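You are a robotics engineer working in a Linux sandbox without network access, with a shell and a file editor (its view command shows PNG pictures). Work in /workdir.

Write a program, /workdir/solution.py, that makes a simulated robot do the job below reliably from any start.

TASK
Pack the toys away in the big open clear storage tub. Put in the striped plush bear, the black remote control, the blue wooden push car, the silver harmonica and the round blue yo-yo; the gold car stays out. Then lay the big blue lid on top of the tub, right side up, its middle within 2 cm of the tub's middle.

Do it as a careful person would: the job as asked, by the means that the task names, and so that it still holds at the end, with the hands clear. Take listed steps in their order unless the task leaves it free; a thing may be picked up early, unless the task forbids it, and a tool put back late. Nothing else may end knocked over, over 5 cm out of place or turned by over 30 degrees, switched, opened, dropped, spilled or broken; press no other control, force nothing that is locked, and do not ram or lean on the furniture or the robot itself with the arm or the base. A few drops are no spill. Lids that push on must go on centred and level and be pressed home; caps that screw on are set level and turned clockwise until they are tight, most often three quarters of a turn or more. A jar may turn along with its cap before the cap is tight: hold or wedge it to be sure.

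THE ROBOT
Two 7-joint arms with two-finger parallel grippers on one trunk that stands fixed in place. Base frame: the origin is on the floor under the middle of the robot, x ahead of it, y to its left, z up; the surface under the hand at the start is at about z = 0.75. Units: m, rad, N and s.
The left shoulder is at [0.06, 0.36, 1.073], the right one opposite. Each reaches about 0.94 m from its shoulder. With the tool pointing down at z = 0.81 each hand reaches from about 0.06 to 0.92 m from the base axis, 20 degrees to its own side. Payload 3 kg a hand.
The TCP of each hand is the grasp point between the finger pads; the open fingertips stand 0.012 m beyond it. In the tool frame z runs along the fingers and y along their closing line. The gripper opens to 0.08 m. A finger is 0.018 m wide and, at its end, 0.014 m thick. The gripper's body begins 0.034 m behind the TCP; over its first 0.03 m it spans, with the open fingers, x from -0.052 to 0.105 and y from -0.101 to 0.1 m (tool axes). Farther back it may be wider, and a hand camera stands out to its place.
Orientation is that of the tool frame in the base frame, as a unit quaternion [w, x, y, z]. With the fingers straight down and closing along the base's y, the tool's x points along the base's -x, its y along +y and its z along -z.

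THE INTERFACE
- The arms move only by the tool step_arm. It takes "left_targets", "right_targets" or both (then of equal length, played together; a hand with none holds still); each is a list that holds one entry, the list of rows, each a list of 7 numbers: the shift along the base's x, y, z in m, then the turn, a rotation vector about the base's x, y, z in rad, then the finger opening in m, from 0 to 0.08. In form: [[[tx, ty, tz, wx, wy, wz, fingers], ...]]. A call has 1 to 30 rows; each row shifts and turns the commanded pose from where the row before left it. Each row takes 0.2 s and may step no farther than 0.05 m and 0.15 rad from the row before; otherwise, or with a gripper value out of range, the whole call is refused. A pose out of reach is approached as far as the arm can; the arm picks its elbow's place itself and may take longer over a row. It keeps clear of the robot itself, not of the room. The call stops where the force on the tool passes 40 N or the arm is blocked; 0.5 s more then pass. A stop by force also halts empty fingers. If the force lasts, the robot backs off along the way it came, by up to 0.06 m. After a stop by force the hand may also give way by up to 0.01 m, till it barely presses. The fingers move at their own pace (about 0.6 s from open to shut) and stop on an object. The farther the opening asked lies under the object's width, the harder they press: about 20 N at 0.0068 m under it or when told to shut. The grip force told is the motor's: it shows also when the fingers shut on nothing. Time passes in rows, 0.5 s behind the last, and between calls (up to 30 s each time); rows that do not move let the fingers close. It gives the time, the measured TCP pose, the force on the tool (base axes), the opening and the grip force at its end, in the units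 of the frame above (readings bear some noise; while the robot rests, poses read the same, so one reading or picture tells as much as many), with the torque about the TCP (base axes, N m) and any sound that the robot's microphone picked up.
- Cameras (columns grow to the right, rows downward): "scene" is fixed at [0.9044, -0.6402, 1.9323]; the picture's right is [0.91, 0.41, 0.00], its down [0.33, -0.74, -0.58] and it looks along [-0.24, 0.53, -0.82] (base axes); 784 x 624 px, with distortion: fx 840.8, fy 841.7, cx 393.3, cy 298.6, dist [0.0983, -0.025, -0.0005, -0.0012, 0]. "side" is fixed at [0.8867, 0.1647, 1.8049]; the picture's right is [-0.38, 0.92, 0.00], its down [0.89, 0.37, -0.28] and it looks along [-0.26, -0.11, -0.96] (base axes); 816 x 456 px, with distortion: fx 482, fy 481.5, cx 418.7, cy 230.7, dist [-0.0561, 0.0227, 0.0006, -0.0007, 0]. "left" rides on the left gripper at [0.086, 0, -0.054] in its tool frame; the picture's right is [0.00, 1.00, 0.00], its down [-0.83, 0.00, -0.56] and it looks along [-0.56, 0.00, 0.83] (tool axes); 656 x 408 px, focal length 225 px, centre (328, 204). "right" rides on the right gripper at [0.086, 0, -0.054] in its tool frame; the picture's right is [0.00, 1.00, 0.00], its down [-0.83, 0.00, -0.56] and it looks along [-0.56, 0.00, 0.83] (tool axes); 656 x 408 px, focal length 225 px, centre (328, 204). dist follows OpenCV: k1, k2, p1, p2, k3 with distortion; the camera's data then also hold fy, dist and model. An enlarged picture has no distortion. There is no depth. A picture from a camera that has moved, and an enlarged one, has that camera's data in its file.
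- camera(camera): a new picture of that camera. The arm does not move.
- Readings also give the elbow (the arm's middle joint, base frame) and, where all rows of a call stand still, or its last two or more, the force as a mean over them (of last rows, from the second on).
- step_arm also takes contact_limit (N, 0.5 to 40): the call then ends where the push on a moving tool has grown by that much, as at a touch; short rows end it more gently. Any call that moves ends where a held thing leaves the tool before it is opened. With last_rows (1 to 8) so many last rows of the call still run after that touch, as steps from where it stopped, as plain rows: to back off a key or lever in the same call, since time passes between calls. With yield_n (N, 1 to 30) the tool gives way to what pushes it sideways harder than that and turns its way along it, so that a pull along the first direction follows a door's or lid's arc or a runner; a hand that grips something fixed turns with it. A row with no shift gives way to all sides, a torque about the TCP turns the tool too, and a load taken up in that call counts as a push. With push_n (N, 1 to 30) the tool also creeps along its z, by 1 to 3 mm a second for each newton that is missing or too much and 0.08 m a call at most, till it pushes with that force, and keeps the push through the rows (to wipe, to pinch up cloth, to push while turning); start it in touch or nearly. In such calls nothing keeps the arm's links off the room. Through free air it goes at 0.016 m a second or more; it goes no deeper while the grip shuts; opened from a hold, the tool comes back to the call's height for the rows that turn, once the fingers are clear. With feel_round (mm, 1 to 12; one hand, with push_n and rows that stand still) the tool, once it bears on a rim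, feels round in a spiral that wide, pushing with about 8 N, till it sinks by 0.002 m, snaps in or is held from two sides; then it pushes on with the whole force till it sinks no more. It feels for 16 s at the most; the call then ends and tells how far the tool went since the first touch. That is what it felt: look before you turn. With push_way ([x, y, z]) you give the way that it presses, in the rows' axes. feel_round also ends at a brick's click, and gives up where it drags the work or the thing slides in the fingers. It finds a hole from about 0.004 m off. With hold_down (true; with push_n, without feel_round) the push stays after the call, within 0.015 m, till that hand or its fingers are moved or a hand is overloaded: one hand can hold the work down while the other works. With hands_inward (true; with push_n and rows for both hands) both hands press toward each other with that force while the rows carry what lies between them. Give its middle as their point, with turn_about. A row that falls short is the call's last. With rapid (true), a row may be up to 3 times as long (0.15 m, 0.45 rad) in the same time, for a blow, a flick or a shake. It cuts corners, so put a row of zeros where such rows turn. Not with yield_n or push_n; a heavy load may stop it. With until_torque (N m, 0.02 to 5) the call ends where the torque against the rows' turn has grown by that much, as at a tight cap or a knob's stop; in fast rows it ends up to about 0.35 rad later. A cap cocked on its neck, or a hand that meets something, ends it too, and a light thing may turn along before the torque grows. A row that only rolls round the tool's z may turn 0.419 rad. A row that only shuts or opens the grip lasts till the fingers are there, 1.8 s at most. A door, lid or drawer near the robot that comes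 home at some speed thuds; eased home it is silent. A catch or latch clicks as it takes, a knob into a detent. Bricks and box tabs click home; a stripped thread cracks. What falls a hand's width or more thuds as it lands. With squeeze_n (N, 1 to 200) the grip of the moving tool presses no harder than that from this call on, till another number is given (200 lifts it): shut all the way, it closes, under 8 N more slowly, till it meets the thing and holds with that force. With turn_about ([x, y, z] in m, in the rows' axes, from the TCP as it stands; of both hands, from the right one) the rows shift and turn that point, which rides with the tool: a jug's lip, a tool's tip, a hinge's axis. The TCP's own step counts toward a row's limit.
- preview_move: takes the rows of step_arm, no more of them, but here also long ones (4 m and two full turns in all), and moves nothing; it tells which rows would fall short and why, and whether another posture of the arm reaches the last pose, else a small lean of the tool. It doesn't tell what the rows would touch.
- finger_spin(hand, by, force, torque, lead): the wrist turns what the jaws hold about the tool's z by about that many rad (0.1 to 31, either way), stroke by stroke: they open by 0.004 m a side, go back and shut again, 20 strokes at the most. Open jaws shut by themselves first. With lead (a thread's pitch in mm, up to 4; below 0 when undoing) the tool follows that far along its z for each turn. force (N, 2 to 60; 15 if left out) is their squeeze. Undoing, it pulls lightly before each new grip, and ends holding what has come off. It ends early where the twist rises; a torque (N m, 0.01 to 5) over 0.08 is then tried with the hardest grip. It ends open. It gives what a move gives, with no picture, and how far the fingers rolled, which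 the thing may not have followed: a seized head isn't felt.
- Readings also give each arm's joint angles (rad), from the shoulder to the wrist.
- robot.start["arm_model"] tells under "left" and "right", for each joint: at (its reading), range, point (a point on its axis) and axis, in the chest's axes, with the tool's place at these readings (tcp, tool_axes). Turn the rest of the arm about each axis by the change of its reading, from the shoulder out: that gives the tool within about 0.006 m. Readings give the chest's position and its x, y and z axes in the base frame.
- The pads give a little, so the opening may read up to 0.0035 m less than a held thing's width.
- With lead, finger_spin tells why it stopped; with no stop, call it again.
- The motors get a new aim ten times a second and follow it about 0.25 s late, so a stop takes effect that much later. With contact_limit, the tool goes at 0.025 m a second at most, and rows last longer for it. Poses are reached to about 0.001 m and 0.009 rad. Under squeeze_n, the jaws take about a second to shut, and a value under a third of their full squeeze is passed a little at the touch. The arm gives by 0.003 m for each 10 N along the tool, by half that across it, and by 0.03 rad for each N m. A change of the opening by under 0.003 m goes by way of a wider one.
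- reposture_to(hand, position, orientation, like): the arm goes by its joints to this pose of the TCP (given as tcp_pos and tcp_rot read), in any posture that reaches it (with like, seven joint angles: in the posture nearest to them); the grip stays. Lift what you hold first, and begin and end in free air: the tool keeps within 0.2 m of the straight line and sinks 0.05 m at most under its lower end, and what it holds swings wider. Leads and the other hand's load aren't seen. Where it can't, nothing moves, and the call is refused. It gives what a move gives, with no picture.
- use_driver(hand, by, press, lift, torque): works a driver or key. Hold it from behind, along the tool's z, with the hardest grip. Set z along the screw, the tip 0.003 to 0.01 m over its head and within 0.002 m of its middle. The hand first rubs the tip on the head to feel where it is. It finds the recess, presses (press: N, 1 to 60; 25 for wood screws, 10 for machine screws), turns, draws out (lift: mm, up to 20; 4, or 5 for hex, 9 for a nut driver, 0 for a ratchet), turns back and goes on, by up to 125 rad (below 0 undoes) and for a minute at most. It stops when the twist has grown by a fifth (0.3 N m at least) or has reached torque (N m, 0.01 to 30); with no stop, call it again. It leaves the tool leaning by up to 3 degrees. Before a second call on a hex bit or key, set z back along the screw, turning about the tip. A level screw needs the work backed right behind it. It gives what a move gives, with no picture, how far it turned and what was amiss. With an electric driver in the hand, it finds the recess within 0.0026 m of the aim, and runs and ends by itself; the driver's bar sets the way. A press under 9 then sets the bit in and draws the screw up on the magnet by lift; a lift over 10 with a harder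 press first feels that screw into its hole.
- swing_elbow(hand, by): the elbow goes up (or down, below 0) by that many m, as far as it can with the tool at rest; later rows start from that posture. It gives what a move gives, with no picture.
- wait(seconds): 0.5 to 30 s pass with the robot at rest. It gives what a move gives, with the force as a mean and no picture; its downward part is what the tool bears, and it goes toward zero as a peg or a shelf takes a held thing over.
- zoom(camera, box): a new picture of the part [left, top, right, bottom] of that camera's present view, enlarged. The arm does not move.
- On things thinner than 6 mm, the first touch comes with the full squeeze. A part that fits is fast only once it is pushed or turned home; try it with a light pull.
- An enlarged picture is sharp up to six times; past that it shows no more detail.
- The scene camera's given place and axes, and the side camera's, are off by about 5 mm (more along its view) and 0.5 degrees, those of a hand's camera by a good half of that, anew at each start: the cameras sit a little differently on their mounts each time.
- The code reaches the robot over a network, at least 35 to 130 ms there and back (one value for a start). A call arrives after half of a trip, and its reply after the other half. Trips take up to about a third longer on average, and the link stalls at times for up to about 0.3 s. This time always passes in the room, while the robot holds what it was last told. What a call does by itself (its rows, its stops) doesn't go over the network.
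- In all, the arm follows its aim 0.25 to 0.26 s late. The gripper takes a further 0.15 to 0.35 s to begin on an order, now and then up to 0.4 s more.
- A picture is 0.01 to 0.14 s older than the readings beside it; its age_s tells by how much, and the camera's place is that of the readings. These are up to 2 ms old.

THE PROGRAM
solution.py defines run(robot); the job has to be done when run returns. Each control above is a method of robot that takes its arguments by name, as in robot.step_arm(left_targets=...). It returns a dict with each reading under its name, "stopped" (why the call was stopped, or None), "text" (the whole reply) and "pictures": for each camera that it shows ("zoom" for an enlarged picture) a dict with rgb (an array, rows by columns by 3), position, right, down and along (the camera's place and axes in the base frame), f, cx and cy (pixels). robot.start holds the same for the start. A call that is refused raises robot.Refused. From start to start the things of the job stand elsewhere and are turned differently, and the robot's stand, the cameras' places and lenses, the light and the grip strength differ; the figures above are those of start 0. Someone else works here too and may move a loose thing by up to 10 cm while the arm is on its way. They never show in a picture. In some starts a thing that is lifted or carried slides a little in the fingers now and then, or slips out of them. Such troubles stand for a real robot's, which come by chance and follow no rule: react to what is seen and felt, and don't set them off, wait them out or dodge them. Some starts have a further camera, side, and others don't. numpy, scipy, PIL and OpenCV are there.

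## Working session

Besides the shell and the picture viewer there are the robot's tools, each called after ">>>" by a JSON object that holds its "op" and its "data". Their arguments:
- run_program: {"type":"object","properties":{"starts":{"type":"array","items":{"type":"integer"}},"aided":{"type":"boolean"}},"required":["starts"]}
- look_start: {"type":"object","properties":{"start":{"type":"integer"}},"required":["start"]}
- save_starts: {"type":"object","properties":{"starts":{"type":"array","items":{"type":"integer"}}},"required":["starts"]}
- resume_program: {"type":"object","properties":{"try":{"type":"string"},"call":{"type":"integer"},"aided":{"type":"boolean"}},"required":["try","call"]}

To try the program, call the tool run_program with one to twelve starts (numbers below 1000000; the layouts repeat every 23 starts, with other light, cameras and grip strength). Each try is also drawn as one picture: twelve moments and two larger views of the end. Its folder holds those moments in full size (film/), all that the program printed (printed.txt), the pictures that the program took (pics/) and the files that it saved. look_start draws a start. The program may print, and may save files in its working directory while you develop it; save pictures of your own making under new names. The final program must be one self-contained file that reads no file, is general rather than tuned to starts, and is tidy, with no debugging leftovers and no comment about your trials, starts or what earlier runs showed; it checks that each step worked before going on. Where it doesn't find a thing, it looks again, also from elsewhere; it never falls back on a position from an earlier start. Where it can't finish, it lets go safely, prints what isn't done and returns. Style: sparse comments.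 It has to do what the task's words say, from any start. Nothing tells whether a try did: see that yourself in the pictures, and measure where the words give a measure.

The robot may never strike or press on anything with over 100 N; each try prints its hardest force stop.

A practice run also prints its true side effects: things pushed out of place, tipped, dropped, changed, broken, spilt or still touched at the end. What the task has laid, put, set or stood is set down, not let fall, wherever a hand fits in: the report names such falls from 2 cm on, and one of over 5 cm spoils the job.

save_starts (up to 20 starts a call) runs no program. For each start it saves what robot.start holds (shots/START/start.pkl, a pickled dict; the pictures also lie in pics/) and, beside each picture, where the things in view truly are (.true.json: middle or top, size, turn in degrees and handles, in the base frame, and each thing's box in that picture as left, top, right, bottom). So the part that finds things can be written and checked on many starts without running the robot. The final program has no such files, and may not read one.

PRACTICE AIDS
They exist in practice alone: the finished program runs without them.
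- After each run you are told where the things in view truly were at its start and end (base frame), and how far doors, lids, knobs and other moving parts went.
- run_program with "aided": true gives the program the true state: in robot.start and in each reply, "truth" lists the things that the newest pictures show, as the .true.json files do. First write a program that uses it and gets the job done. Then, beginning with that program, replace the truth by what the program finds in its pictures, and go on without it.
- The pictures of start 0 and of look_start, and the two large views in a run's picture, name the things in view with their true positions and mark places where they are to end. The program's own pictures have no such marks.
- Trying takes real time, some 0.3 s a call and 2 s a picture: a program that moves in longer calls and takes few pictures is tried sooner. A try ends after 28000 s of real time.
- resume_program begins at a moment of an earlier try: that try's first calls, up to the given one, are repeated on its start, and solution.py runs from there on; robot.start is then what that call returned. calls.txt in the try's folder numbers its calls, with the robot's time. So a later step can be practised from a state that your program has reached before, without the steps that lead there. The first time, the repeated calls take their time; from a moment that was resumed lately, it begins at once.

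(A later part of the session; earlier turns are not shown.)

```bash
cd /workdir && for d in runs/021*; do echo == $d; sed 's/  */ /g' $d/log.txt | grep -E "DROPPED|RESULT|HALT|GAVE|find|tub moved|survey" | cut -c1-100; done
```

```text
== runs/021_start16
[22/12] survey tub e[0 0] y-0 lid e[0 0 0] y0 t0/0 s0.92 bear e[1 0 0] y-0 t0/None s0.73 car e[0 1 0
[31/14] HALT stopped in row 29 (left hand): the held thing left the tool; the commanded pose is now 
[36/15] DROPPED 0.210 [ 0.429 -0.109 0.757] 0
[43/17] find lid e[0 0 0] y1 t0/0 s0.96
[76/27] RESULT [0. 0. 0.053] 0 1
[82/29] t 171 clear storage tub moved [0.001 0.004 0. ] tilt 0
[86/30] DROPPED 0.120 [ 0.489 -0.002 0.821] 29
[90/32] find lid e[ 1 2 -1] y1 t29/29 s0.95
[117/42] RESULT [0. 0. 0.053] 0 1
[124/44] HALT stopped in row 11 (left hand): the held thing left the tool; the commanded pose is now
[129/45] DROPPED 0.070 [0.554 0.194 0.857] 0
[133/47] find lid e[1 1 0] y0 t0/0 s0.95
[137/49] RESULT [0.001 0. 0.053] 0 0
[148/52] DROPPED 0.160 [ 0.477 -0.018 0.815] 27
[153/54] find lid e[1 0 1] y1 t27/27 s0.95
[180/64] RESULT [0. 0. 0.053] 0 1
== runs/021_start22
[22/12] survey tub e[-1 0] y-0 lid e[0 0 0] y0 t0/0 s0.93 bear e[0 0 0] y1 t0/None s0.78 car e[-1 1 
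[31/14] HALT stopped in row 7 (left hand): the held thing left the tool; the commanded pose is now t
[36/15] DROPPED 0.070 [ 0.32 -0.304 0.757] 0
[41/17] find lid e[-1 1 0] y-0 t0/0 s0.96
[74/27] RESULT [ 0.001 -0.001 0.053] 0 1
[82/29] t 184 clear storage tub moved [-0.002 -0.005 0. ] tilt 0
[85/30] DROPPED 0.160 [ 0.366 -0.191 0.816] 28
[89/32] find lid e[1 1 1] y0 t28/28 s0.94
[102/36] HALT stopped in row 5 (left hand): the held thing left the tool; the commanded pose is now 
[113/38] find lid e[0 0 0] y-1 t1/1 s0.96
[143/48] RESULT [0. 0. 0.053] 0 2
[150/50] t 316 clear storage tub moved [ 0. -0.005 0. ] tilt 0
[154/51] DROPPED 0.120 [ 0.349 -0.2 0.814] 26
[158/53] find lid e[3 2 3] y-1 t24/26 s0.93
[196/64] RESULT [0. 0. 0.053] 0 1
[204/66] HALT stopped in row 16 (right hand): the held thing left the tool; the commanded pose is no
[209/67] DROPPED 0.210 [ 0.488 -0.014 0.865] 0
[213/69] find lid e[0 0 0] y0 t0/0 s0.96
[243/79] RESULT [0. 0. 0.053] 0 1
== runs/021_start8
[22/12] survey tub e[-1 0] y-0 lid e[0 1 0] y-0 t0/0 s0.94 bear e[-1 0 0] y3 t0/None s0.70 car e[1 0
[32/15] DROPPED 0.160 [0.433 0.009 0.814] 27
[37/17] find lid e[2 1 3] y1 t27/27 s0.95
[66/27] RESULT [0. 0. 0.053] 0 1
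[73/29] HALT stopped in row 11 (left hand): the held thing left the tool; the commanded pose is now 
[78/30] DROPPED 0.210 [0.489 0.23 0.857] 0
[82/32] find lid e[-1 1 -1] y0 t0/0 s0.95
[86/34] RESULT [0. 0. 0.053] 0 0
[94/36] t 194 clear storage tub moved [ 0.002 -0.005 0. ] tilt 0
[97/37] DROPPED 0.120 [0.427 0.008 0.815] 27
[106/39] find lid e[2 2 1] y1 t27/27 s0.95
[137/49] RESULT [0. 0. 0.053] 0 1
[144/51] t 294 clear storage tub moved [-0.036 -0.04 0.062] tilt 21
[145/51] t 295 clear storage tub moved [-0.015 0.035 -0.062] tilt 0
[147/52] DROPPED 0.070 [0.441 0.221 0.857] 0
[151/54] find lid e[ 0 0 -1] y-1 t0/0 s0.94
[162/58] t 325 clear storage tub moved [0.074 0.001 0.06 ] tilt 21
[166/59] HALT the tub is not where it was
[171/59] t 345 clear storage tub moved [-0.057 0.006 -0.036] tilt 17
[173/59] t 350 clear storage tub moved [-0.018 -0.007 -0.021] tilt 1
[179/61] find lid e[-1 2 0] y0 t1/0 s0.93
[190/65] t 381 clear storage tub moved [-0.001 -0.005 0. ] tilt 0
[190/65] HALT stopped in row 9 (left hand): the held thing left the tool; the commanded pose is now 
[198/67] find lid e[ 0 1 -1] y0 t0/0 s0.95
[209/71] t 412 clear storage tub moved [ 0. -0.005 0. ] tilt 0
[209/71] HALT stopped in row 12 (left hand): the held thing left the tool; the commanded pose is now
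[217/73] find lid e[ 0 0 -1] y0 t0/0 s0.95
[231/77] t 454 clear storage tub moved [ 0.044 -0.023 0.059] tilt 22
[234/78] t 461 clear storage tub moved [ 0.008 -0.043 -0.059] tilt 0
[234/78] HALT stopped in row 7 (right hand): the held thing left the tool; the commanded pose is now
[246/80] find lid e[0 1 0] y0 t1/0 s0.96
[257/84] t 506 clear storage tub moved [-0.006 0.098 0.06 ] tilt 21
[262/85] t 516 clear storage tub moved [-0.008 0.023 -0.06 ] tilt 0
[262/85] HALT stopped in row 10 (left hand): the held thing left the tool; the commanded pose is now
[273/87] find lid e[ 0 0 -1] y0 t1/0 s0.96
[284/91] t 554 clear storage tub moved [ 0.007 -0.027 0.062] tilt 21
[287/92] t 562 clear storage tub moved [-0.006 0.005 -0.062] tilt 0
[287/92] HALT stopped in row 9 (left hand): the held thing left the tool; the commanded pose is now 
[298/94] find lid e[-1 1 0] y-0 t0/0 s0.95
[310/98] t 607 clear storage tub moved [ 0.009 -0.056 0.062] tilt 20
[313/99] t 613 clear storage tub moved [-0.005 -0.042 -0.061] tilt 0
[313/99] HALT stopped in row 7 (right hand): the held thing left the tool; the commanded pose is now
[325/101] find lid e[ 1 1 -1] y0 t1/0 s0.96
[337/105] t 666 clear storage tub moved [0.006 0.045 0.062] tilt 20
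[340/106] t 673 clear storage tub moved [ 0.001 -0.054 -0.062] tilt 0
[340/106] HALT stopped in row 7 (right hand): the held thing left the tool; the commanded pose is no
[350/108] find lid e[ 0 1 -1] y-0 t1/0 s0.96
[362/112] t 723 clear storage tub moved [-0.008 0.056 0.062] tilt 20
[365/113] t 730 clear storage tub moved [ 0.003 -0.041 -0.062] tilt 0
[365/113] HALT stopped in row 8 (right hand): the held thing left the tool; the commanded pose is no
[375/115] find lid e[ 0 1 -1] y-0 t1/0 s0.96
[387/119] t 779 clear storage tub moved [0. 0.047 0.067] tilt 17
[390/120] t 786 clear storage tub moved [ 0.001 -0.094 -0.067] tilt 0
[390/120] HALT stopped in row 7 (right hand): the held thing left the tool; the commanded pose is no
[402/122] find lid e[0 1 0] y0 t1/0 s0.96
[432/140] survey tub e[ 9 11] y-0 bear e[-1 0 0] y3 t0/None s0.70 car e[1 0 0] y-0 t0/0 s0.76 yo-y e
[439/142] t 863 clear storage tub moved [ 0. -0.004 0. ] tilt 0
[440/142] t 867 clear storage tub moved [ 0.008 -0.01 0.064] tilt 18
[443/143] t 873 clear storage tub moved [-0.004 -0.06 -0.064] tilt 0
[443/143] HALT stopped in row 6 (right hand): the held thing left the tool; the commanded pose is no
[455/145] find lid e[0 1 0] y-0 t0/0 s0.96
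[459/147] GAVE UP
```

```bash
cd /workdir && ls && cat dev/build.sh && wc -l src/*.py && cat src/g_job.py
```

```text
dev
pics
runs
shots
solution.py
src
start0
v
#!/bin/bash
cd /workdir; cat src/[a-z]_*.py > dev/sol.py; cat dev/sol.py "$@" > solution.py
  103 src/a_base.py
  204 src/b_models.py
  316 src/c_plan.py
  503 src/d_see.py
  124 src/e_arm.py
  219 src/f_world.py
  189 src/g_job.py
 1658 total


# ---------------------------------------------------------------- the job

class Job:
    def __init__(self, robot):
        self.arms = Arms(robot)
        self.world = World(robot, self.arms)
        self.grasp = None
        self.tried = []
        self.tries, self.draws, self.repacks = Counter(), Counter(), Counter()
        self.unsighted = set()

    def undone(self):
        """The toys that are not in the tub below its rim, and the lid unless it lies level and centred on top."""
        world = self.world
        done = [toy for toy, thing in world.packed().items() if thing.top < TABLE + TUB_HEIGHT - 0.004 or self.repacks[toy] > 1]
        lid = world.things.get(LID)
        if lid and gap(lid.pose, world.tub) < 0.011 and abs(lid.pose[2, 3] - TABLE - LID_SEAT) < 0.014 and lid.tilt < 6 * DEG:
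            done.append(LID)
        return [item for item in (*TOYS, LID) if item not in done]

    def work(self):
        """Pack the toys in their order, leaving one for later only if it resists, then lay the lid on."""
        trouble = "it does not come right"
        for _ in range(45):
            try:
                self.world.refresh()
                undone = self.undone()
                if not undone:
                    return
                item = min(undone, key=lambda item: (item is LID, self.tries[item] // 6))
                self.tries[item] += 1
                if self.tries[item] > 11:
                    break
                self.cover() if item is LID else self.pack(item)
            except Halt as halt:
                trouble = str(halt)
                self.recover()
        raise GiveUp(trouble)

    def recover(self):
        """Set down what is still held where it was taken from, and lift the hand."""
        if not self.grasp:
            return
        arms, side, home = self.arms, self.grasp.side, self.grasp.tool
        with suppress(Halt):
            arms.park(OTHER[side])
            if arms.holds(side) and gap(arms.aim[side], home) > 0.012:
                arms.go(side, *arms.route(side, shift(z=0.06) @ home), stride=0.02)
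        if arms.holds(side):
            arms.feel(side, at_height(arms.aim[side], home[2, 3]))
        self.let_go(self.grasp.opening)

    def let_go(self, opening):
        arms, side, self.grasp = self.arms, self.grasp.side, None
        arms.set_fingers(side, opening)
        here = arms.aim[side]
        arms.follow({side: [at_height(here, max(here[2, 3] + 0.03, TABLE + 0.15))]}, 0.015)

    def take(self, item, grasp):
        """Lower the hand round the thing, watching that it stays put, and grip it. Gives the grasp as made."""
        arms, world, side = self.arms, self.world, grasp.side
        self.tried.append(grasp.tool)
        for confirmed in (False, True):
            arms.reach(side, shift(z=0.1) @ grasp.tool)
            thing, seen = world.things[item], world.recheck(item, side)
            if seen.score < SEEN or gap(seen.pose, thing.pose) > 0.015:
                world.lose(item, thing.middle)
                raise Halt(f"the {item.name} is not where it was")
            world.things[item] = seen
            if drift(thing, seen) > 0.02:
                raise Halt(f"the {item.name} lies otherwise")
            grasp = self.grasp = replace(grasp, tool=seen.pose @ np.linalg.inv(thing.pose) @ grasp.tool)
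            arms.opening[side] = grasp.opening
            arms.go(side, shift(z=0.06) @ grasp.tool)
            if arms.feel(side, grasp.tool, 3.5) > grasp.grip.leeway:
                world.lose(item, seen.middle)
                raise Halt(f"the fingers do not get round the {item.name}")
            if confirmed:
                break
            late = world.recheck(item, side)
            if late.score > 0.35 and drift(seen, late) < 0.014:
                break
            self.let_go(grasp.opening)
        arms.set_fingers(side, 0.0, 10 if grasp.grip.risk else 200)
        world.lose(item, seen.middle)
        if not -(0.05 if item.soft else 0.009) < arms.width(side) - grasp.grip.width < 0.007:
            raise Halt(f"the {item.name} is not gripped")
        return grasp

    def pack(self, toy):
        world = self.world
        thing = world.things[toy]
        self.repacks[toy] += toy in world.packed()
        others = world.obstacles(toy)
        options = grasps(toy, thing, others, self.tried)
        plan = plan_stow(toy, thing, options, Packer(world.tub, world.packed(toy)))
        draw = None
        if not plan or self.draws[toy] < 2 and (plan[0].cost > 3 or plan[1].cost > 0.045 or plan[1].fall > 0.018):
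            draw = plan_draw(thing, options, others, world.tub)
        if draw and (not plan or np.linalg.norm(draw[1]) > 0.015):
            self.draw(toy, self.take(toy, draw[0]), *draw[1:])
        elif plan:
            self.stow(toy, thing.shape, self.take(toy, plan[0]), plan[1])
        else:
            world.lose(toy, thing.middle)
            raise Halt(f"there is no way to grip the {toy.name}")

    def carry(self, item, *waypoints, stride):
        """Move what is held, noting where it is in case it slips."""
        side = self.grasp.side
        try:
            self.arms.go(side, *waypoints, stride=stride)
        finally:
            self.world.lose(item, (self.arms.pose(side) @ self.grasp.held)[:3, 3])

    def draw(self, toy, grasp, move, lift):
        """Shift the toy to where it can be gripped better."""
        goal = shift(*move) @ grasp.tool
        self.carry(toy, shift(z=lift) @ grasp.tool, at_height(goal, grasp.tool[2, 3] + lift), stride=0.012)
        self.arms.feel(grasp.side, shift(z=-0.002) @ goal)
        self.let_go(grasp.opening)
        self.draws[toy] += 1

    def stow(self, toy, shape, grasp, stow):
        arms, world, side = self.arms, self.world, grasp.side
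        high = TABLE + 0.14 + grasp.grip.z
        self.carry(toy, at_height(grasp.tool, high), at_height(stow.tool, high), stride=0.03)
        for margin in (0.0, 0.004, 0.008):
            held = Sighting(shape, arms.pose(side) @ grasp.held)
            if not world.track_tub([world.shoot(side)], [held]) and toy not in self.unsighted:
                self.unsighted.add(toy)
                raise Halt("the tub is not where it was")
            stow = Packer(world.tub, world.packed(), margin).best(toy, shape, grasp)
            if not stow:
                break
            self.carry(toy, at_height(stow.tool, high - 0.01), stride=0.02)
            left = arms.feel(side, shift(z=-0.001) @ stow.tool)
            if not arms.holds(side):
                raise Halt(f"the {toy.name} slipped")
            if left < 0.009 + 2 * margin:
                self.let_go(release_opening(toy, grasp.grip))
                world.put(toy, Sighting(shape, stow.rest))
                return
            self.carry(toy, at_height(arms.aim[side], high), stride=0.02)
        raise Halt(f"there is no room for the {toy.name}")

    def cover(self):
        arms, world = self.arms, self.world
        lying = world.things[LID].pose
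        grasp, seat = plan_lid(lying, world.tub, world.obstacles(LID), self.tried)
        grasp = self.take(LID, grasp)
        side, other = grasp.side, OTHER[grasp.side]
        level, over = (pose @ np.linalg.inv(grasp.held) for pose in (on_table(*lying[:2, 3], yaw_of(lying)), world.tub @ seat))
        self.carry(LID, *(at_height(tool, TRAVEL) for tool in (grasp.tool, level, over)), stride=0.02)
        x, y = world.tub[:2, 3] + (-0.03, 0.29 * SIDES[other])
        arms.travel({other: looking_from(x, y, 0.33, SIDES[side] * 80 * DEG, 52 * DEG)})
        # The lid sags from the fingers; the other hand's camera shows how to level it.
        held = grasp.held
        for above in (0.07, 0.02, -0.003):
            view, tool = world.shoot(other), arms.pose(side)
            lid = fit_held_lid(view, tool, held)
            if lid.score < SEEN:
                raise Halt("the lid is not in the hand")
            if not world.track_tub([view], [lid]) and above > 0.05 and LID not in self.unsighted:
                self.unsighted.add(LID)
                raise Halt("the tub is not where it was")
            held = np.linalg.inv(tool) @ lid.pose
            goal = shift(z=above) @ world.tub @ seat @ np.linalg.inv(held)
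            if above > 0:
                self.carry(LID, goal, stride=0.009)
        if arms.feel(side, goal, 3) > 0.018:
            raise Halt("the lid does not go down on the tub")
        self.let_go(0.03)
        world.put(LID, Sighting(LID_SHAPE, world.tub @ seat))
        world.track_tub([world.shoot(other)])


def run(robot):
    job = Job(robot)
    try:
        job.work()
    except (GiveUp, robot.Refused) as trouble:
        job.recover()
        print(f"Stopped, because {trouble}. Not in place:", ", ".join(item.name for item in job.undone()))
    for side in SIDES:
        with suppress(Halt):
            job.arms.park(side)
```

```bash
cd /workdir && cat src/a_base.py src/f_world.py
```

```text
"""Pack five toys into the clear tub and lay the blue lid on it."""
from collections import Counter
from contextlib import suppress
from dataclasses import dataclass, replace
from functools import cached_property, lru_cache
from itertools import product

import cv2
import numpy as np
from scipy.ndimage import gaussian_filter1d
from scipy.optimize import least_squares
from scipy.spatial.transform import Rotation

TABLE = 0.75
SIDES = {"left": 1, "right": -1}
OTHER = {"left": "right", "right": "left"}
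SHOULDER = {side: np.array([0.06, 0.36 * s, 1.073]) for side, s in SIDES.items()}
WRIST_REACH = 0.7165
OPEN = 0.08
UP = np.array([0.0, 0.0, 1.0])
DOWN = np.diag([-1.0, 1.0, -1.0, 1.0])
DEG = np.pi / 180


class Halt(Exception):
    """A move or a check went wrong, so the step is begun anew."""


class GiveUp(Exception):
    """The job cannot be finished."""


# ---------------------------------------------------------------- poses (4 x 4)

def shift(x=0.0, y=0.0, z=0.0):
    pose = np.eye(4)
    pose[:3, 3] = x, y, z
    return pose


def turn(x=0.0, y=0.0, z=0.0):
    pose = np.eye(4)
    pose[:3, :3] = cv2.Rodrigues(np.array([x, y, z], float))[0]
    return pose


def on_table(x, y, yaw, height=0.0):
    return shift(x, y, TABLE + height) @ turn(z=yaw)


def at_height(pose, z):
    return shift(z=z - pose[2, 3]) @ pose


def apply(pose, points):
    return np.asarray(points) @ pose[:3, :3].T + pose[:3, 3]


def yaw_of(pose):
    return np.arctan2(pose[1, 0], pose[0, 0])


def wrap(angle, period=2 * np.pi):
    return (angle + period / 2) % period - period / 2


def rotvec(pose):
    return Rotation.from_matrix(pose[:3, :3]).as_rotvec()


def gap(a, b):
    return np.linalg.norm(a[:2, 3] - b[:2, 3])


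def unit(vector):
    return vector / max(np.linalg.norm(vector), 1e-9)


def lean_and_yaw(side, tool):
    """Split a tool pose into its lean and a yaw that is unwrapped to suit the last joint."""
    axis = np.array([tool[1, 2], -tool[0, 2], 0.0])
    lean = unit(axis) * np.arccos(np.clip(-tool[2, 2], -1, 1))
    out = tool[:2, 3] - SHOULDER[side][:2]
    middle = np.arctan2(out[1], out[0]) - SIDES[side] * np.pi / 4
    twist = wrap(yaw_of(turn(*-lean) @ tool @ DOWN) - middle)
    return lean, middle + twist, twist


def wrist_of(side, tool, rise=0.0):
    along = tool[:3, 2]
    flange = tool[:3, 3] - 0.207 * along
    back = SHOULDER[side] + rise * UP - flange
    return flange + 0.088 * unit(back - along * (back @ along))


def reachable(side, tool, spare=0.0):
    stretch = np.linalg.norm(wrist_of(side, tool) - SHOULDER[side])
    if not 0.23 < stretch < WRIST_REACH - spare:
        return False
    outward = tool[:2, 2] @ unit(tool[:2, 3] - SHOULDER[side][:2])
    if outward > 0.25 + stretch:
        return False
    return abs(lean_and_yaw(side, tool)[2]) < 2.6


# ---------------------------------------------------------------- keeping track

# Camera places for the left hand, mirrored for the right: x, y, height, heading and slant.
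TOURS = (((0.40, 0.24, 0.36, 0, 12), (0.58, 0.36, 0.30, -75, 26), (0.62, 0.20, 0.32, -5, 32), (0.56, 0.44, 0.36, 0, 20)),
         ((0.66, 0.34, 0.32, 0, 24), (0.52, 0.17, 0.36, -15, 14), (0.34, 0.30, 0.34, -40, 14), (0.42, 0.50, 0.38, 15, 14)))
FOUND, SEEN = 0.52, 0.4


def vantage(side, point, aside):
    """A pose for looking down on a point, as steeply as the reach allows."""
    out = point[:2] - SHOULDER[side][:2]
    heading, height = np.arctan2(out[1], out[0]), np.clip(point[2] - TABLE + 0.26, 0.31, 0.37)
    for slant in np.arange(8, 60, 4) * DEG:
        place = apply(shift(*point) @ turn(z=heading), (-0.31 * np.tan(slant - 8 * DEG), aside, 0))
        tool = looking_from(*place[:2], height, heading, slant)
        if reachable(side, tool, 0.02):
            break
    return tool


def drift(a, b):
    """The farthest that any point of a thing lies apart between two sightings."""
    if a.shape is not b.shape:
        return np.inf
    return np.linalg.norm(apply(a.pose, a.shape.hull) - apply(b.pose, a.shape.hull), axis=1).max()


class World:
    """What is known of the things, and the looks that keep it up to date."""

    def __init__(self, robot, arms):
        self.robot, self.arms = robot, arms
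        self.mounts = {}
        self.tub = self.clutter = None
        self.mapped = False
        self.things, self.lost = {}, {}
        self.vacated = []
        self.inspection = None

    def lose(self, item, point):
        self.things.pop(item, None)
        self.lost[item] = point

    def put(self, item, thing):
        self.lost.pop(item, None)
        self.things[item] = thing

    def in_tub(self, point, margin=0.0):
        return squircle_norm(self.tub, point[..., :2]) < TUB_WALL + margin

    def packed(self, but=None):
        return {item: thing for item, thing in self.things.items()
                if item in TOYS and item is not but and self.in_tub(thing.middle)}

    def blue_toys(self):
        return [self.things[toy] for toy in (CAR, YOYO) if toy in self.things]

    def over_tub(self, but=None):
        """What may hide the tub or a toy in it."""
        lid = self.things.get(LID)
        return list(self.packed(but).values()) + ([lid] if lid and lid.top > TABLE + 0.05 else [])

    def obstacles(self, but):
        relief = self.clutter.with_tub(self.tub)
        for item, thing in self.things.items():
            if item is not but:
                relief = relief.with_thing(thing)
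        return relief

    def surround(self, item):
        others = [thing for other, thing in self.things.items() if other is not item and other is not LID]
        if item is LID or item in self.packed():
            return Surround(others)
        return Surround(others + [Sighting(TUB, self.tub)], self.clutter)

    def shoot(self, side):
        picture = self.robot.camera(camera=side)["pictures"][side]
        return View(side, picture, self.arms.width(side), self.mounts.get(side, np.eye(4)))

    def look_over(self, point, side=None):
        side = side or ("left" if point[1] > 0 else "right")
        views = []
        for aside in (-0.06, 0.06):
            self.arms.reach(side, vantage(side, point, aside))
            views.append(self.shoot(side))
        return views

    def survey(self):
        """Look over the whole table, and again from elsewhere, until all is found."""
        for number, tour in enumerate(TOURS * 2):
            views = []
            for x, y, height, heading, slant in tour:
                self.arms.travel({side: looking_from(x, s * y, height, s * heading * DEG, slant * DEG)
                                  for side, s in SIDES.items()})
                views += map(self.shoot, SIDES)
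            if not self.find_tub(views):
                continue
            if not self.mounts:
                self.calibrate(views)
            if number > 1 or not self.mapped:
                self.clutter, self.mapped = map_clutter(views), False
            for item in (LID, BEAR, CAR, YOYO, REMOTE, HARMONICA):
                if item not in self.things:
                    self.find(item, views)
            if len(self.things) > len(TOYS):
                if not self.mapped:
                    self.clutter, self.mapped = map_clutter(views, [*self.things.values(), Sighting(TUB, self.tub)]), True
                return
        missing = ["tub"] if self.tub is None else [item.name for item in (*TOYS, LID) if item not in self.things]
        raise GiveUp("these are not to be seen: " + ", ".join(missing))

    def calibrate(self, views):
        """Find how the cameras sit on their mounts, from these views and steep ones of the empty tub."""
        steep = [view for side in SIDES for view in self.look_over(self.tub[:3, 3], side)]
        before = self.tub
        if self.find_tub(steep):
            self.tub, self.mounts, _ = fit_tub(steep + views * int(gap(before, self.tub) < 0.012), self.tub, calibrate=True)

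    def move_tub(self, tub):
        if self.tub is not None:
            tub = on_table(*tub[:2, 3], yaw_of(self.tub) + wrap(yaw_of(tub) - yaw_of(self.tub), np.pi / 2))
            for thing in self.packed().values():
                thing.pose = tub @ np.linalg.inv(self.tub) @ thing.pose
        self.tub = tub

    def track_tub(self, views, hiders=()):
        """Tells whether the tub is still seen about where it was. A single view is trusted only for a clear move."""
        tub, _, share = fit_tub(views, self.tub, [*hiders, *self.over_tub()])
        seen = share > 0.7 or share > 0.4 and gap(tub, self.tub) < 0.006
        if seen and (len(views) > 1 or gap(tub, self.tub) > 0.006):
            self.move_tub(tub)
        return seen

    def find_tub(self, views):
        if self.tub is not None and self.track_tub(views):
            return True
        fits = [fit_tub(views, guess) for guess in guess_tub(views)]
        tub, _, share = max(fits, key=lambda fit: fit[2], default=(None, None, 0))
        if share > 0.55:
            self.move_tub(tub)
        return share > 0.55

    def find(self, item, views):
        """Search these views for a thing outside the tub."""
        surround = self.surround(item)
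        allowed = (PLAN[..., 0] > 0.2) & (np.abs(PLAN[..., 1]) < 0.7)
        if item is not LID:
            taken = self.clutter
            for thing in surround.things:
                taken = taken if thing.shape is TUB else taken.with_thing(thing)
            allowed &= (taken.at(PLAN) == 0) & ~self.in_tub(PLAN, 0.008)
        misses = sum(np.linalg.norm(PLAN - place[:2], axis=2) < 0.03 for other, place in self.vacated if other is item)
        allowed &= misses < (2 if self.mapped else 1)
        may_lean = item is LID and item in self.lost
        thing = find_thing(views, item, surround, allowed, (0.0, 0.05, LID_SEAT) if may_lean else (0.0,))
        if thing and may_lean:
            lid = fit_lid(views, thing, self.blue_toys())
            if lid.score > thing.score - 0.02 and (lid.tilt > 2 * DEG or max(lid.top, thing.top) > TABLE + 0.02):
                thing = lid
        if thing and thing.score > FOUND:
            self.put(item, thing)
        return item in self.things

    def recheck(self, item, side):
        """The thing as this hand sees it now, near where it was."""
        thing = self.things[item]
        matcher = Matcher([self.shoot(side)], thing, self.surround(item))
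        best = matcher.fit(thing, FLAT)
        if self.arms.aim[side][2, 3] > thing.top + 0.03 and thing.tilt < DEG:
            other = matcher.fit_any(item, thing)
            best = other if other.score > best.score + 0.015 else best
        return matcher.scored(best)

    def inspect(self):
        """Measure the tub and what lies in it or on it."""
        lid = self.things.get(LID)
        if lid and self.in_tub(lid.middle):
            lid = fit_lid(self.look_over(lid.middle), lid, self.blue_toys())
            return self.put(LID, lid) if lid.score > FOUND else self.lose(LID, lid.middle)
        views = self.look_over(self.tub[:3, 3])
        if not self.find_tub(views):
            return self.survey()
        if self.inspection:
            for view, earlier in zip(views, self.inspection[0]):
                # Steel has the colour of the tub's floor, so there it shows only as a change.
                new = novelty(view, earlier, self.tub @ np.linalg.inv(self.inspection[1]))
                view.paints.update({colour: view.paints[colour] * new for colour in ("steel", "steel flank")})
        for toy in TOYS[::-1]:
            if toy in self.packed() or toy in self.lost and self.in_tub(self.lost[toy], 0.1):
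                self.find_inside(toy, views)
        if HARMONICA in self.things and HARMONICA not in self.packed():
            self.inspection = views, self.tub

    def find_inside(self, toy, views):
        surround = Surround(self.over_tub(toy))
        fits = []
        if toy in self.things:
            matcher = Matcher(views, self.things[toy], surround)
            if matcher.whole < 0.6:
                return
            fits.append(matcher.scored(matcher.fit(self.things[toy], LOOSE)))
        if not fits or fits[0].score < FOUND:
            fits.append(find_thing(views, toy, surround, self.in_tub(PLAN), (TUB_FLOOR, 0.04)))
        best = max(filter(None, fits), key=lambda fit: fit.score, default=None)
        if best and best.score > SEEN:
            self.put(toy, best)

    def refresh(self):
        """Look for what was lost round where it was last, then in the tub, then everywhere."""
        if self.tub is None:
            self.survey()
        for item, point in list(self.lost.items()):
            self.find(item, self.look_over(point))
        self.inspect()
        if self.lost:
            self.vacated += self.lost.items()
            self.survey()
```

```bash
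cd /workdir && cat src/b_models.py src/e_arm.py
```

```text
# ---------------------------------------------------------------- shapes

def box_skin(centre, half, step):
    axes = [np.linspace(-1, 1, max(2, int(np.ceil(2 * h / step)) + 1)) for h in half]
    grid = np.stack(np.meshgrid(*axes), -1).reshape(-1, 3)
    return grid[np.abs(grid).max(1) == 1] * half + centre


def block(centre, half, powers=(10, 10), axis=2):
    """Points on a superellipsoid, which ranges from a ball (powers 2, 2) over a drum to a box."""
    cube = box_skin(np.zeros(3), half, 0.003) / half
    a, b, c = np.abs(np.roll(cube, 2 - axis, 1)).T
    n, m = powers
    return cube / (((a ** n + b ** n) ** (m / n) + c ** m) ** (1 / m))[:, None] * half + centre


# The upright flanks of glossy things mirror the table, so they have colours of their own.
GLOSSY = {"black": "black flank", "steel": "steel flank"}
KEYS = ("orange", "black flank")


class Part:
    """A convex piece of one colour."""

    def __init__(self, colour, skin):
        self.colour, self.skin = colour, skin
        self.low, self.high = skin.min(0), skin.max(0)
        ways = box_skin(np.zeros(3), np.ones(3), 0.2)
        self.hull = skin[np.unique((skin @ ways.T).argmax(0))]


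@dataclass(frozen=True)
class Grip:
    """Where the TCP goes on a thing, the width there and the closing line's turn. A risky grip only draws it nearer."""
    x: float
    z: float
    width: float
    angle: float = 0.0
    y: float = 0.0
    risk: float = 0.0
    leeway: float = 0.007


def underside(points, cell):
    points = points[np.argsort(points[:, 2])]
    return points[np.unique(np.round(points[:, :2] / cell), axis=0, return_index=True)[1]]


class Shape:
    """A thing in one way of lying: x along it, the origin under its middle.

    The first part bears the others. The period is the turn, in degrees, after which it looks the same.
    """

    def __init__(self, pieces, grips=(), roll=0, period=360):
        pieces = [(colour, apply(turn(x=roll * DEG), skin)) for colour, skin in pieces]
        body = np.vstack([skin for colour, skin in pieces if colour not in KEYS])
        low, high = body.min(0), body.max(0)
        self.parts = []
        for colour, skin in pieces:
            skin = skin - (0, (low[1] + high[1]) / 2, low[2])
            if colour in GLOSSY:
                self.parts += [Part(colour, skin[skin[:, 2] > skin[:, 2].max() - 0.005]), Part(GLOSSY[colour], skin)]
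            else:
                self.parts.append(Part(colour, skin))
        self.grips, self.period, self.round = grips, period, period == 0
        self.skin = np.vstack([part.skin for part in self.parts])
        self.hull = np.vstack([part.hull for part in self.parts])
        self.height = high[2] - low[2]
        self.middle = np.array([0, 0, self.height / 2])
        self.sole = underside(self.skin, 0.005)


@dataclass(eq=False)
class Item:
    """The first shape is the usual one. The berth is along and across the tub, with the bear's wall below 0."""
    name: str
    shapes: list
    berth: tuple = ()
    soft: bool = False


def bear_shapes():
    body = block((0.002, 0, 0.0315), (0.052, 0.035, 0.0315), (2, 3), 0)
    pieces = []
    for colour, start, end in (("white", -0.0065, 0.005), ("fur", -1, -0.0065), ("wool", 0.005, 1)):
        band = body[(body[:, 0] > start - 0.003) & (body[:, 0] < end + 0.003)]
        pieces.append((colour, np.clip(band, (start, -1, -1), (end, 1, 1))))
    return [Shape(pieces, [Grip(0.0, 0.038, 0.066)] + [Grip(x, 0.038, 0.066, risk=2) for x in (-0.025, 0.025)])]


def remote_shapes():
    """Its keys are on a flank of its front half, so only the rear half is gripped."""
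    pieces = [("black", block((-0.037, 0, 0.0155), (0.023, 0.0145, 0.0155), (4, 20))),
              ("black", block((0.022, 0, 0.0155), (0.037, 0.012, 0.014))),
              ("orange", block((-0.032, -0.0158, 0.0165), (0.008, 0.0027, 0.007))),
              ("black flank", block((-0.002, -0.0138, 0.0165), (0.007, 0.0027, 0.007)))]
    return [Shape(pieces, [Grip(0.024, 0.022, width), Grip(0.046, 0.022, width, risk=2)], roll)
            for roll, width in ((0, 0.024), (180, 0.024), (90, 0.029), (-90, 0.029))]


def car_shapes():
    pieces = [("blue", block((0, 0, 0.024), (0.0625, 0.02, 0.015))),
              ("tan", block((-0.009, 0, 0.0505), (0.0285, 0.018, 0.0115), (8, 8)))]
    pieces += [("tan", block((x, y, 0.016), (0.016, 0.005, 0.016), (2, 10), 1))
               for x, y in product((-0.038, 0.038), (-0.026, 0.026))]
    upright = [Grip(-0.002, 0.054, 0.037), Grip(-0.009, 0.055, 0.057, np.pi / 2)]
    upright += [Grip(-0.009, 0.058, 0.057, np.pi / 2, y, 2 + 60 * abs(y)) for y in (-0.018, -0.009, 0.009, 0.018)]
    upright += [Grip(x, 0.058, 0.037, risk=2) for x in (-0.03, 0.013)]
    upright += [Grip(x, 0.032, 0.062, risk=2) for x in (-0.044, 0.044)]
    shapes = [Shape(pieces, upright)]
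    for s in (1, -1):
        ends = [Grip(x, 0.046, 0.039, y=s * 0.0115, risk=2) for x in (-0.05, 0.042)]
        shapes.append(Shape(pieces, [Grip(0.0, 0.042, 0.053, y=-s * 0.0045)] + ends, s * 90))
    ends = [Grip(x, 0.048, 0.062, risk=2) for x in (-0.04, 0.04)]
    return shapes + [Shape(pieces, [Grip(0.0, 0.044, 0.04)] + ends, 180)]


def harmonica_shapes():
    pieces = [("steel", block((0, 0, 0.0105), (0.051, 0.014, 0.0105), (20, 10)))]
    return [Shape(pieces, [Grip(x, z, width, risk=2 * (x != 0)) for x in (0.0, -0.034, 0.034)], roll, 180)
            for roll, z, width in ((0, 0.018, 0.028), (90, 0.021, 0.022))]


def yoyo_shapes():
    pieces = [("blue", block((0, 0, z), (0.0275, 0.0275, 0.0085), (2, 3))) for z in (0.0085, 0.0275)]
    # Pinched too far short of its middle, it squirts away.
    flat = [Grip(x, 0.029, 0.055, risk=risk, leeway=min(0.007, 0.0195 - x))
            for x, risk in ((0.0, 0), (0.006, 2), (0.01, 2.6), (0.013, 3.6), (0.0145, 4.8), (0.016, 6.5), (0.0175, 10))]
    on_edge = [Grip(0.0, 0.036, 0.036)] + [Grip(x, 0.036, 0.036, risk=2) for x in (-0.014, 0.014)]
    return [Shape(pieces, flat, period=0), Shape(pieces, on_edge, 90, 180)]


BEAR = Item("plush bear", bear_shapes(), (0.0, -0.062), soft=True)
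REMOTE = Item("remote control", remote_shapes(), (-0.034, 0.006))
CAR = Item("push car", car_shapes(), (-0.014, 0.057))
HARMONICA = Item("harmonica", harmonica_shapes(), (-0.036, 0.006))
YOYO = Item("yo-yo", yoyo_shapes(), (0.058, -0.006))
TOYS = (BEAR, REMOTE, CAR, HARMONICA, YOYO)

TUB_RIM, TUB_HEIGHT, TUB_FLOOR = 0.1205, 0.108, 0.004
TUB_WALL, TUB_TAPER = 0.0975, 0.182
HEADROOM = 0.096
LID_BEAD, LID_SEAT = 0.1212, 0.100


def squircle(half, z, count=96, power=3.08):
    angle = np.linspace(0, 2 * np.pi, count, endpoint=False)
    c, s = np.cos(angle), np.sin(angle)
    radius = half / (np.abs(c) ** power + np.abs(s) ** power) ** (1 / power)
    return np.column_stack([radius * c, radius * s, np.full(count, z)])


TUB = Shape([("milky", np.vstack([squircle(0.099, 0), squircle(0.123, TUB_HEIGHT)]))])
LID_RINGS = (0.1269, 0), (0.1259, 0.0115), (0.122, 0.014), (0.117, 0.014), (0.112, 0.014)
LID_SHAPE = Shape([("azure", np.vstack([squircle(half, z, 160) for half, z in LID_RINGS]))], period=90)
LID = Item("lid", [LID_SHAPE])

# Sections of a finger: tool z, and how far its two faces lie outside the pad.
FINGER = ((0.012, 0, 0.014), (0.004, 0, 0.015), (-0.006, 0, 0.016), (-0.015, 0.01, 0.021), (-0.025, 0.01, 0.026))


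@lru_cache(maxsize=None)
def hand_skin(opening):
    """Points on the fingers, the gripper's body, its camera and the wrist, in the tool frame."""
    lens = shift(0.0925, 0, -0.066) @ turn(y=-34 * DEG)
    stalk = shift(0.055, 0, -0.086) @ turn(y=-20 * DEG)
    skins = [box_skin((0, 0, -0.073), (0.021, 0.1, 0.038), 0.008),
             box_skin((0, 0, -0.085), (0.031, 0.05, 0.025), 0.012),
             box_skin((-0.038, 0, -0.066), (0.014, 0.016, 0.02), 0.008),
             apply(lens, box_skin((0, 0, 0), (0.012, 0.012, 0.012), 0.008)),
             apply(stalk, box_skin((0, 0, 0), (0.03, 0.005, 0.005), 0.008)),
             box_skin((0, -0.06, -0.135), (0.025, 0.03, 0.02), 0.015)]
    skins += [squircle(0.046, z, 24, 2) for z in np.arange(-0.25, -0.11, 0.015)]
    for s in (-1, 1):
        for z, inner, outer in FINGER:
            centre = (0, s * (opening + inner + outer) / 2, z)
            skins.append(box_skin(centre, (0.0095, (outer - inner) / 2, 0), 0.005))
    return np.unique(np.vstack(skins), axis=0)


@dataclass
class Sighting:
    shape: Shape
    pose: np.ndarray
    score: float = 0.0

    @property
    def middle(self):
        return apply(self.pose, self.shape.middle)

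    @property
    def tilt(self):
        return np.arccos(min(1, self.pose[2, 2]))

    @property
    def bottom(self):
        return apply(self.pose, self.shape.hull)[:, 2].min()

    @property
    def top(self):
        return apply(self.pose, self.shape.hull)[:, 2].max()


# ---------------------------------------------------------------- moving

TRAVEL = TABLE + 0.22
UPPER_ARM, FOREARM = 0.3266, 0.3928


def plain_posture(side, tool):
    """Joint angles, roughly, with the elbow upright between shoulder and wrist."""
    x, y, z = reach = wrist_of(side, tool) - SHOULDER[side]
    span = min(np.linalg.norm(reach), WRIST_REACH)
    raised = np.arccos((span ** 2 + UPPER_ARM ** 2 - FOREARM ** 2) / (2 * span * UPPER_ARM))
    bent = np.arccos((span ** 2 - UPPER_ARM ** 2 - FOREARM ** 2) / (2 * FOREARM * UPPER_ARM))
    shoulder, elbow = np.arctan2(np.hypot(x, y), z) - raised - 14.6 * DEG, bent + 26.7 * DEG
    wrist = np.pi - shoulder - elbow - np.arcsin(tool[:2, 2] @ unit(reach[:2]))
    s = SIDES[side]
    return np.array([-s * np.arctan2(y, x), shoulder, 0, elbow, 0, wrist, s * lean_and_yaw(side, tool)[2] - np.pi / 4])


class Arms:
    """Straight, guarded moves of the two hands, and their latest readings."""

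    def __init__(self, robot):
        self.robot, self.reading = robot, robot.start
        self.aim = {side: self.pose(side) for side in SIDES}
        self.opening = dict.fromkeys(SIDES, OPEN)

    def pose(self, side):
        pose = shift(*self.reading[f"{side}_tcp_pos"])
        pose[:3, :3] = Rotation.from_quat(np.roll(self.reading[f"{side}_tcp_rot"], -1)).as_matrix()
        return pose

    def width(self, side):
        return self.reading[f"{side}_width"]

    def holds(self, side):
        self.reading = self.robot.wait(seconds=0.5)
        return self.opening[side] == 0 and self.width(side) > 0.005

    def rows(self, side, waypoints, stride):
        rows, here = [], self.aim[side]
        for goal in waypoints:
            start, end = (np.r_[pose[:3, 3], np.hstack(lean_and_yaw(side, pose)[:2])] for pose in (here, goal))
            change = end - start
            swing = np.linalg.norm(change[3:6]) + abs(change[6])
            count = int(np.ceil(max(np.linalg.norm(change[:3]) / stride, swing / min(0.14, 5 * stride), 1)))
            pace = np.ones(count) if count < 3 else np.r_[0.3, 0.7, np.ones(count), 0.6, 0.3, 0.15]
            for part in np.cumsum(pace) / pace.sum():
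                state = start + part * change
                there = shift(*state[:3]) @ turn(*state[3:6]) @ turn(z=state[6]) @ DOWN
                step = np.r_[there[:3, 3] - here[:3, 3], rotvec(there @ np.linalg.inv(here)), self.opening[side]]
                rows.append(step.tolist())
                here = there
        return rows

    def follow(self, routes, stride, **options):
        """Move each hand along its waypoints until a stop; gives how far it ended from the last."""
        rows = {side: self.rows(side, route, stride) for side, route in routes.items()}
        count = max(map(len, rows.values()))
        for side in rows:
            rows[side] += [[0.0] * 6 + [float(self.opening[side])]] * (count - len(rows[side]))
        for first in range(0, count, 30):
            targets = {f"{side}_targets": [rows[side][first:first + 30]] for side in rows}
            self.reading = self.robot.step_arm(**targets, **options)
            if self.reading["stopped"]:
                break
        misses = []
        for side, route in routes.items():
            off = np.linalg.inv(self.pose(side)) @ route[-1]
            misses.append(max(np.linalg.norm(off[:3, 3]), 0.1 * np.linalg.norm(rotvec(off))))
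            self.aim[side] = self.pose(side) if self.reading["stopped"] or misses[-1] > 0.006 else route[-1]
        return max(misses)

    def go_both(self, routes, stride=0.04):
        if self.follow(routes, stride) > 0.012 or self.reading["stopped"]:
            raise Halt(self.reading["stopped"] or "the arm fell short")

    def go(self, side, *waypoints, stride=0.04):
        self.go_both({side: waypoints}, stride)

    def feel(self, side, goal, force=2.5):
        """Creep toward the goal until a touch; gives the way that is left."""
        self.aim[side] = self.pose(side)
        return self.follow({side: [goal]}, 0.004, contact_limit=force)

    def set_fingers(self, side, opening, squeeze=200):
        self.opening[side] = opening
        self.follow({side: [self.aim[side]]}, 0.04, squeeze_n=squeeze)

    def route(self, side, goal):
        """Up, across at a height that clears the tub, and down."""
        here = self.aim[side]
        if gap(here, goal) < 0.012 and np.abs(here - goal)[:3, :3].max() < 0.12:
            return [goal]
        return [at_height(pose, TRAVEL) for pose in (here, goal) if pose[2, 3] < TRAVEL - 0.005] + [goal]

    def unwind(self, side):
        """Bring a drifted elbow upright, since the arm cannot stretch out from such a posture."""
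        if abs(self.reading[f"{side}_joint angles"][2]) < 0.4:
            return
        self.follow({side: [at_height(self.aim[side], max(self.aim[side][2, 3], TRAVEL + 0.03))]}, 0.04)
        pose = self.pose(side)
        with suppress(self.robot.Refused):
            self.reading = self.robot.reposture_to(
                hand=side, position=pose[:3, 3].tolist(), like=plain_posture(side, pose).tolist(),
                orientation=np.roll(Rotation.from_matrix(pose[:3, :3]).as_quat(), 1).tolist())
            self.aim[side] = pose

    def travel(self, goals):
        """Take the empty hands to these poses, opening them on the way."""
        for side in goals:
            self.unwind(side)
            self.opening[side] = OPEN
        self.go_both({side: self.route(side, goal) for side, goal in goals.items()})

    def park(self, side):
        rest = shift(0.52, 0.6 * SIDES[side], TABLE + 0.33) @ DOWN
        if gap(self.aim[side], rest) > 0.02:
            self.travel({side: rest})

    def reach(self, side, goal):
        self.park(OTHER[side])
        self.travel({side: goal})
```

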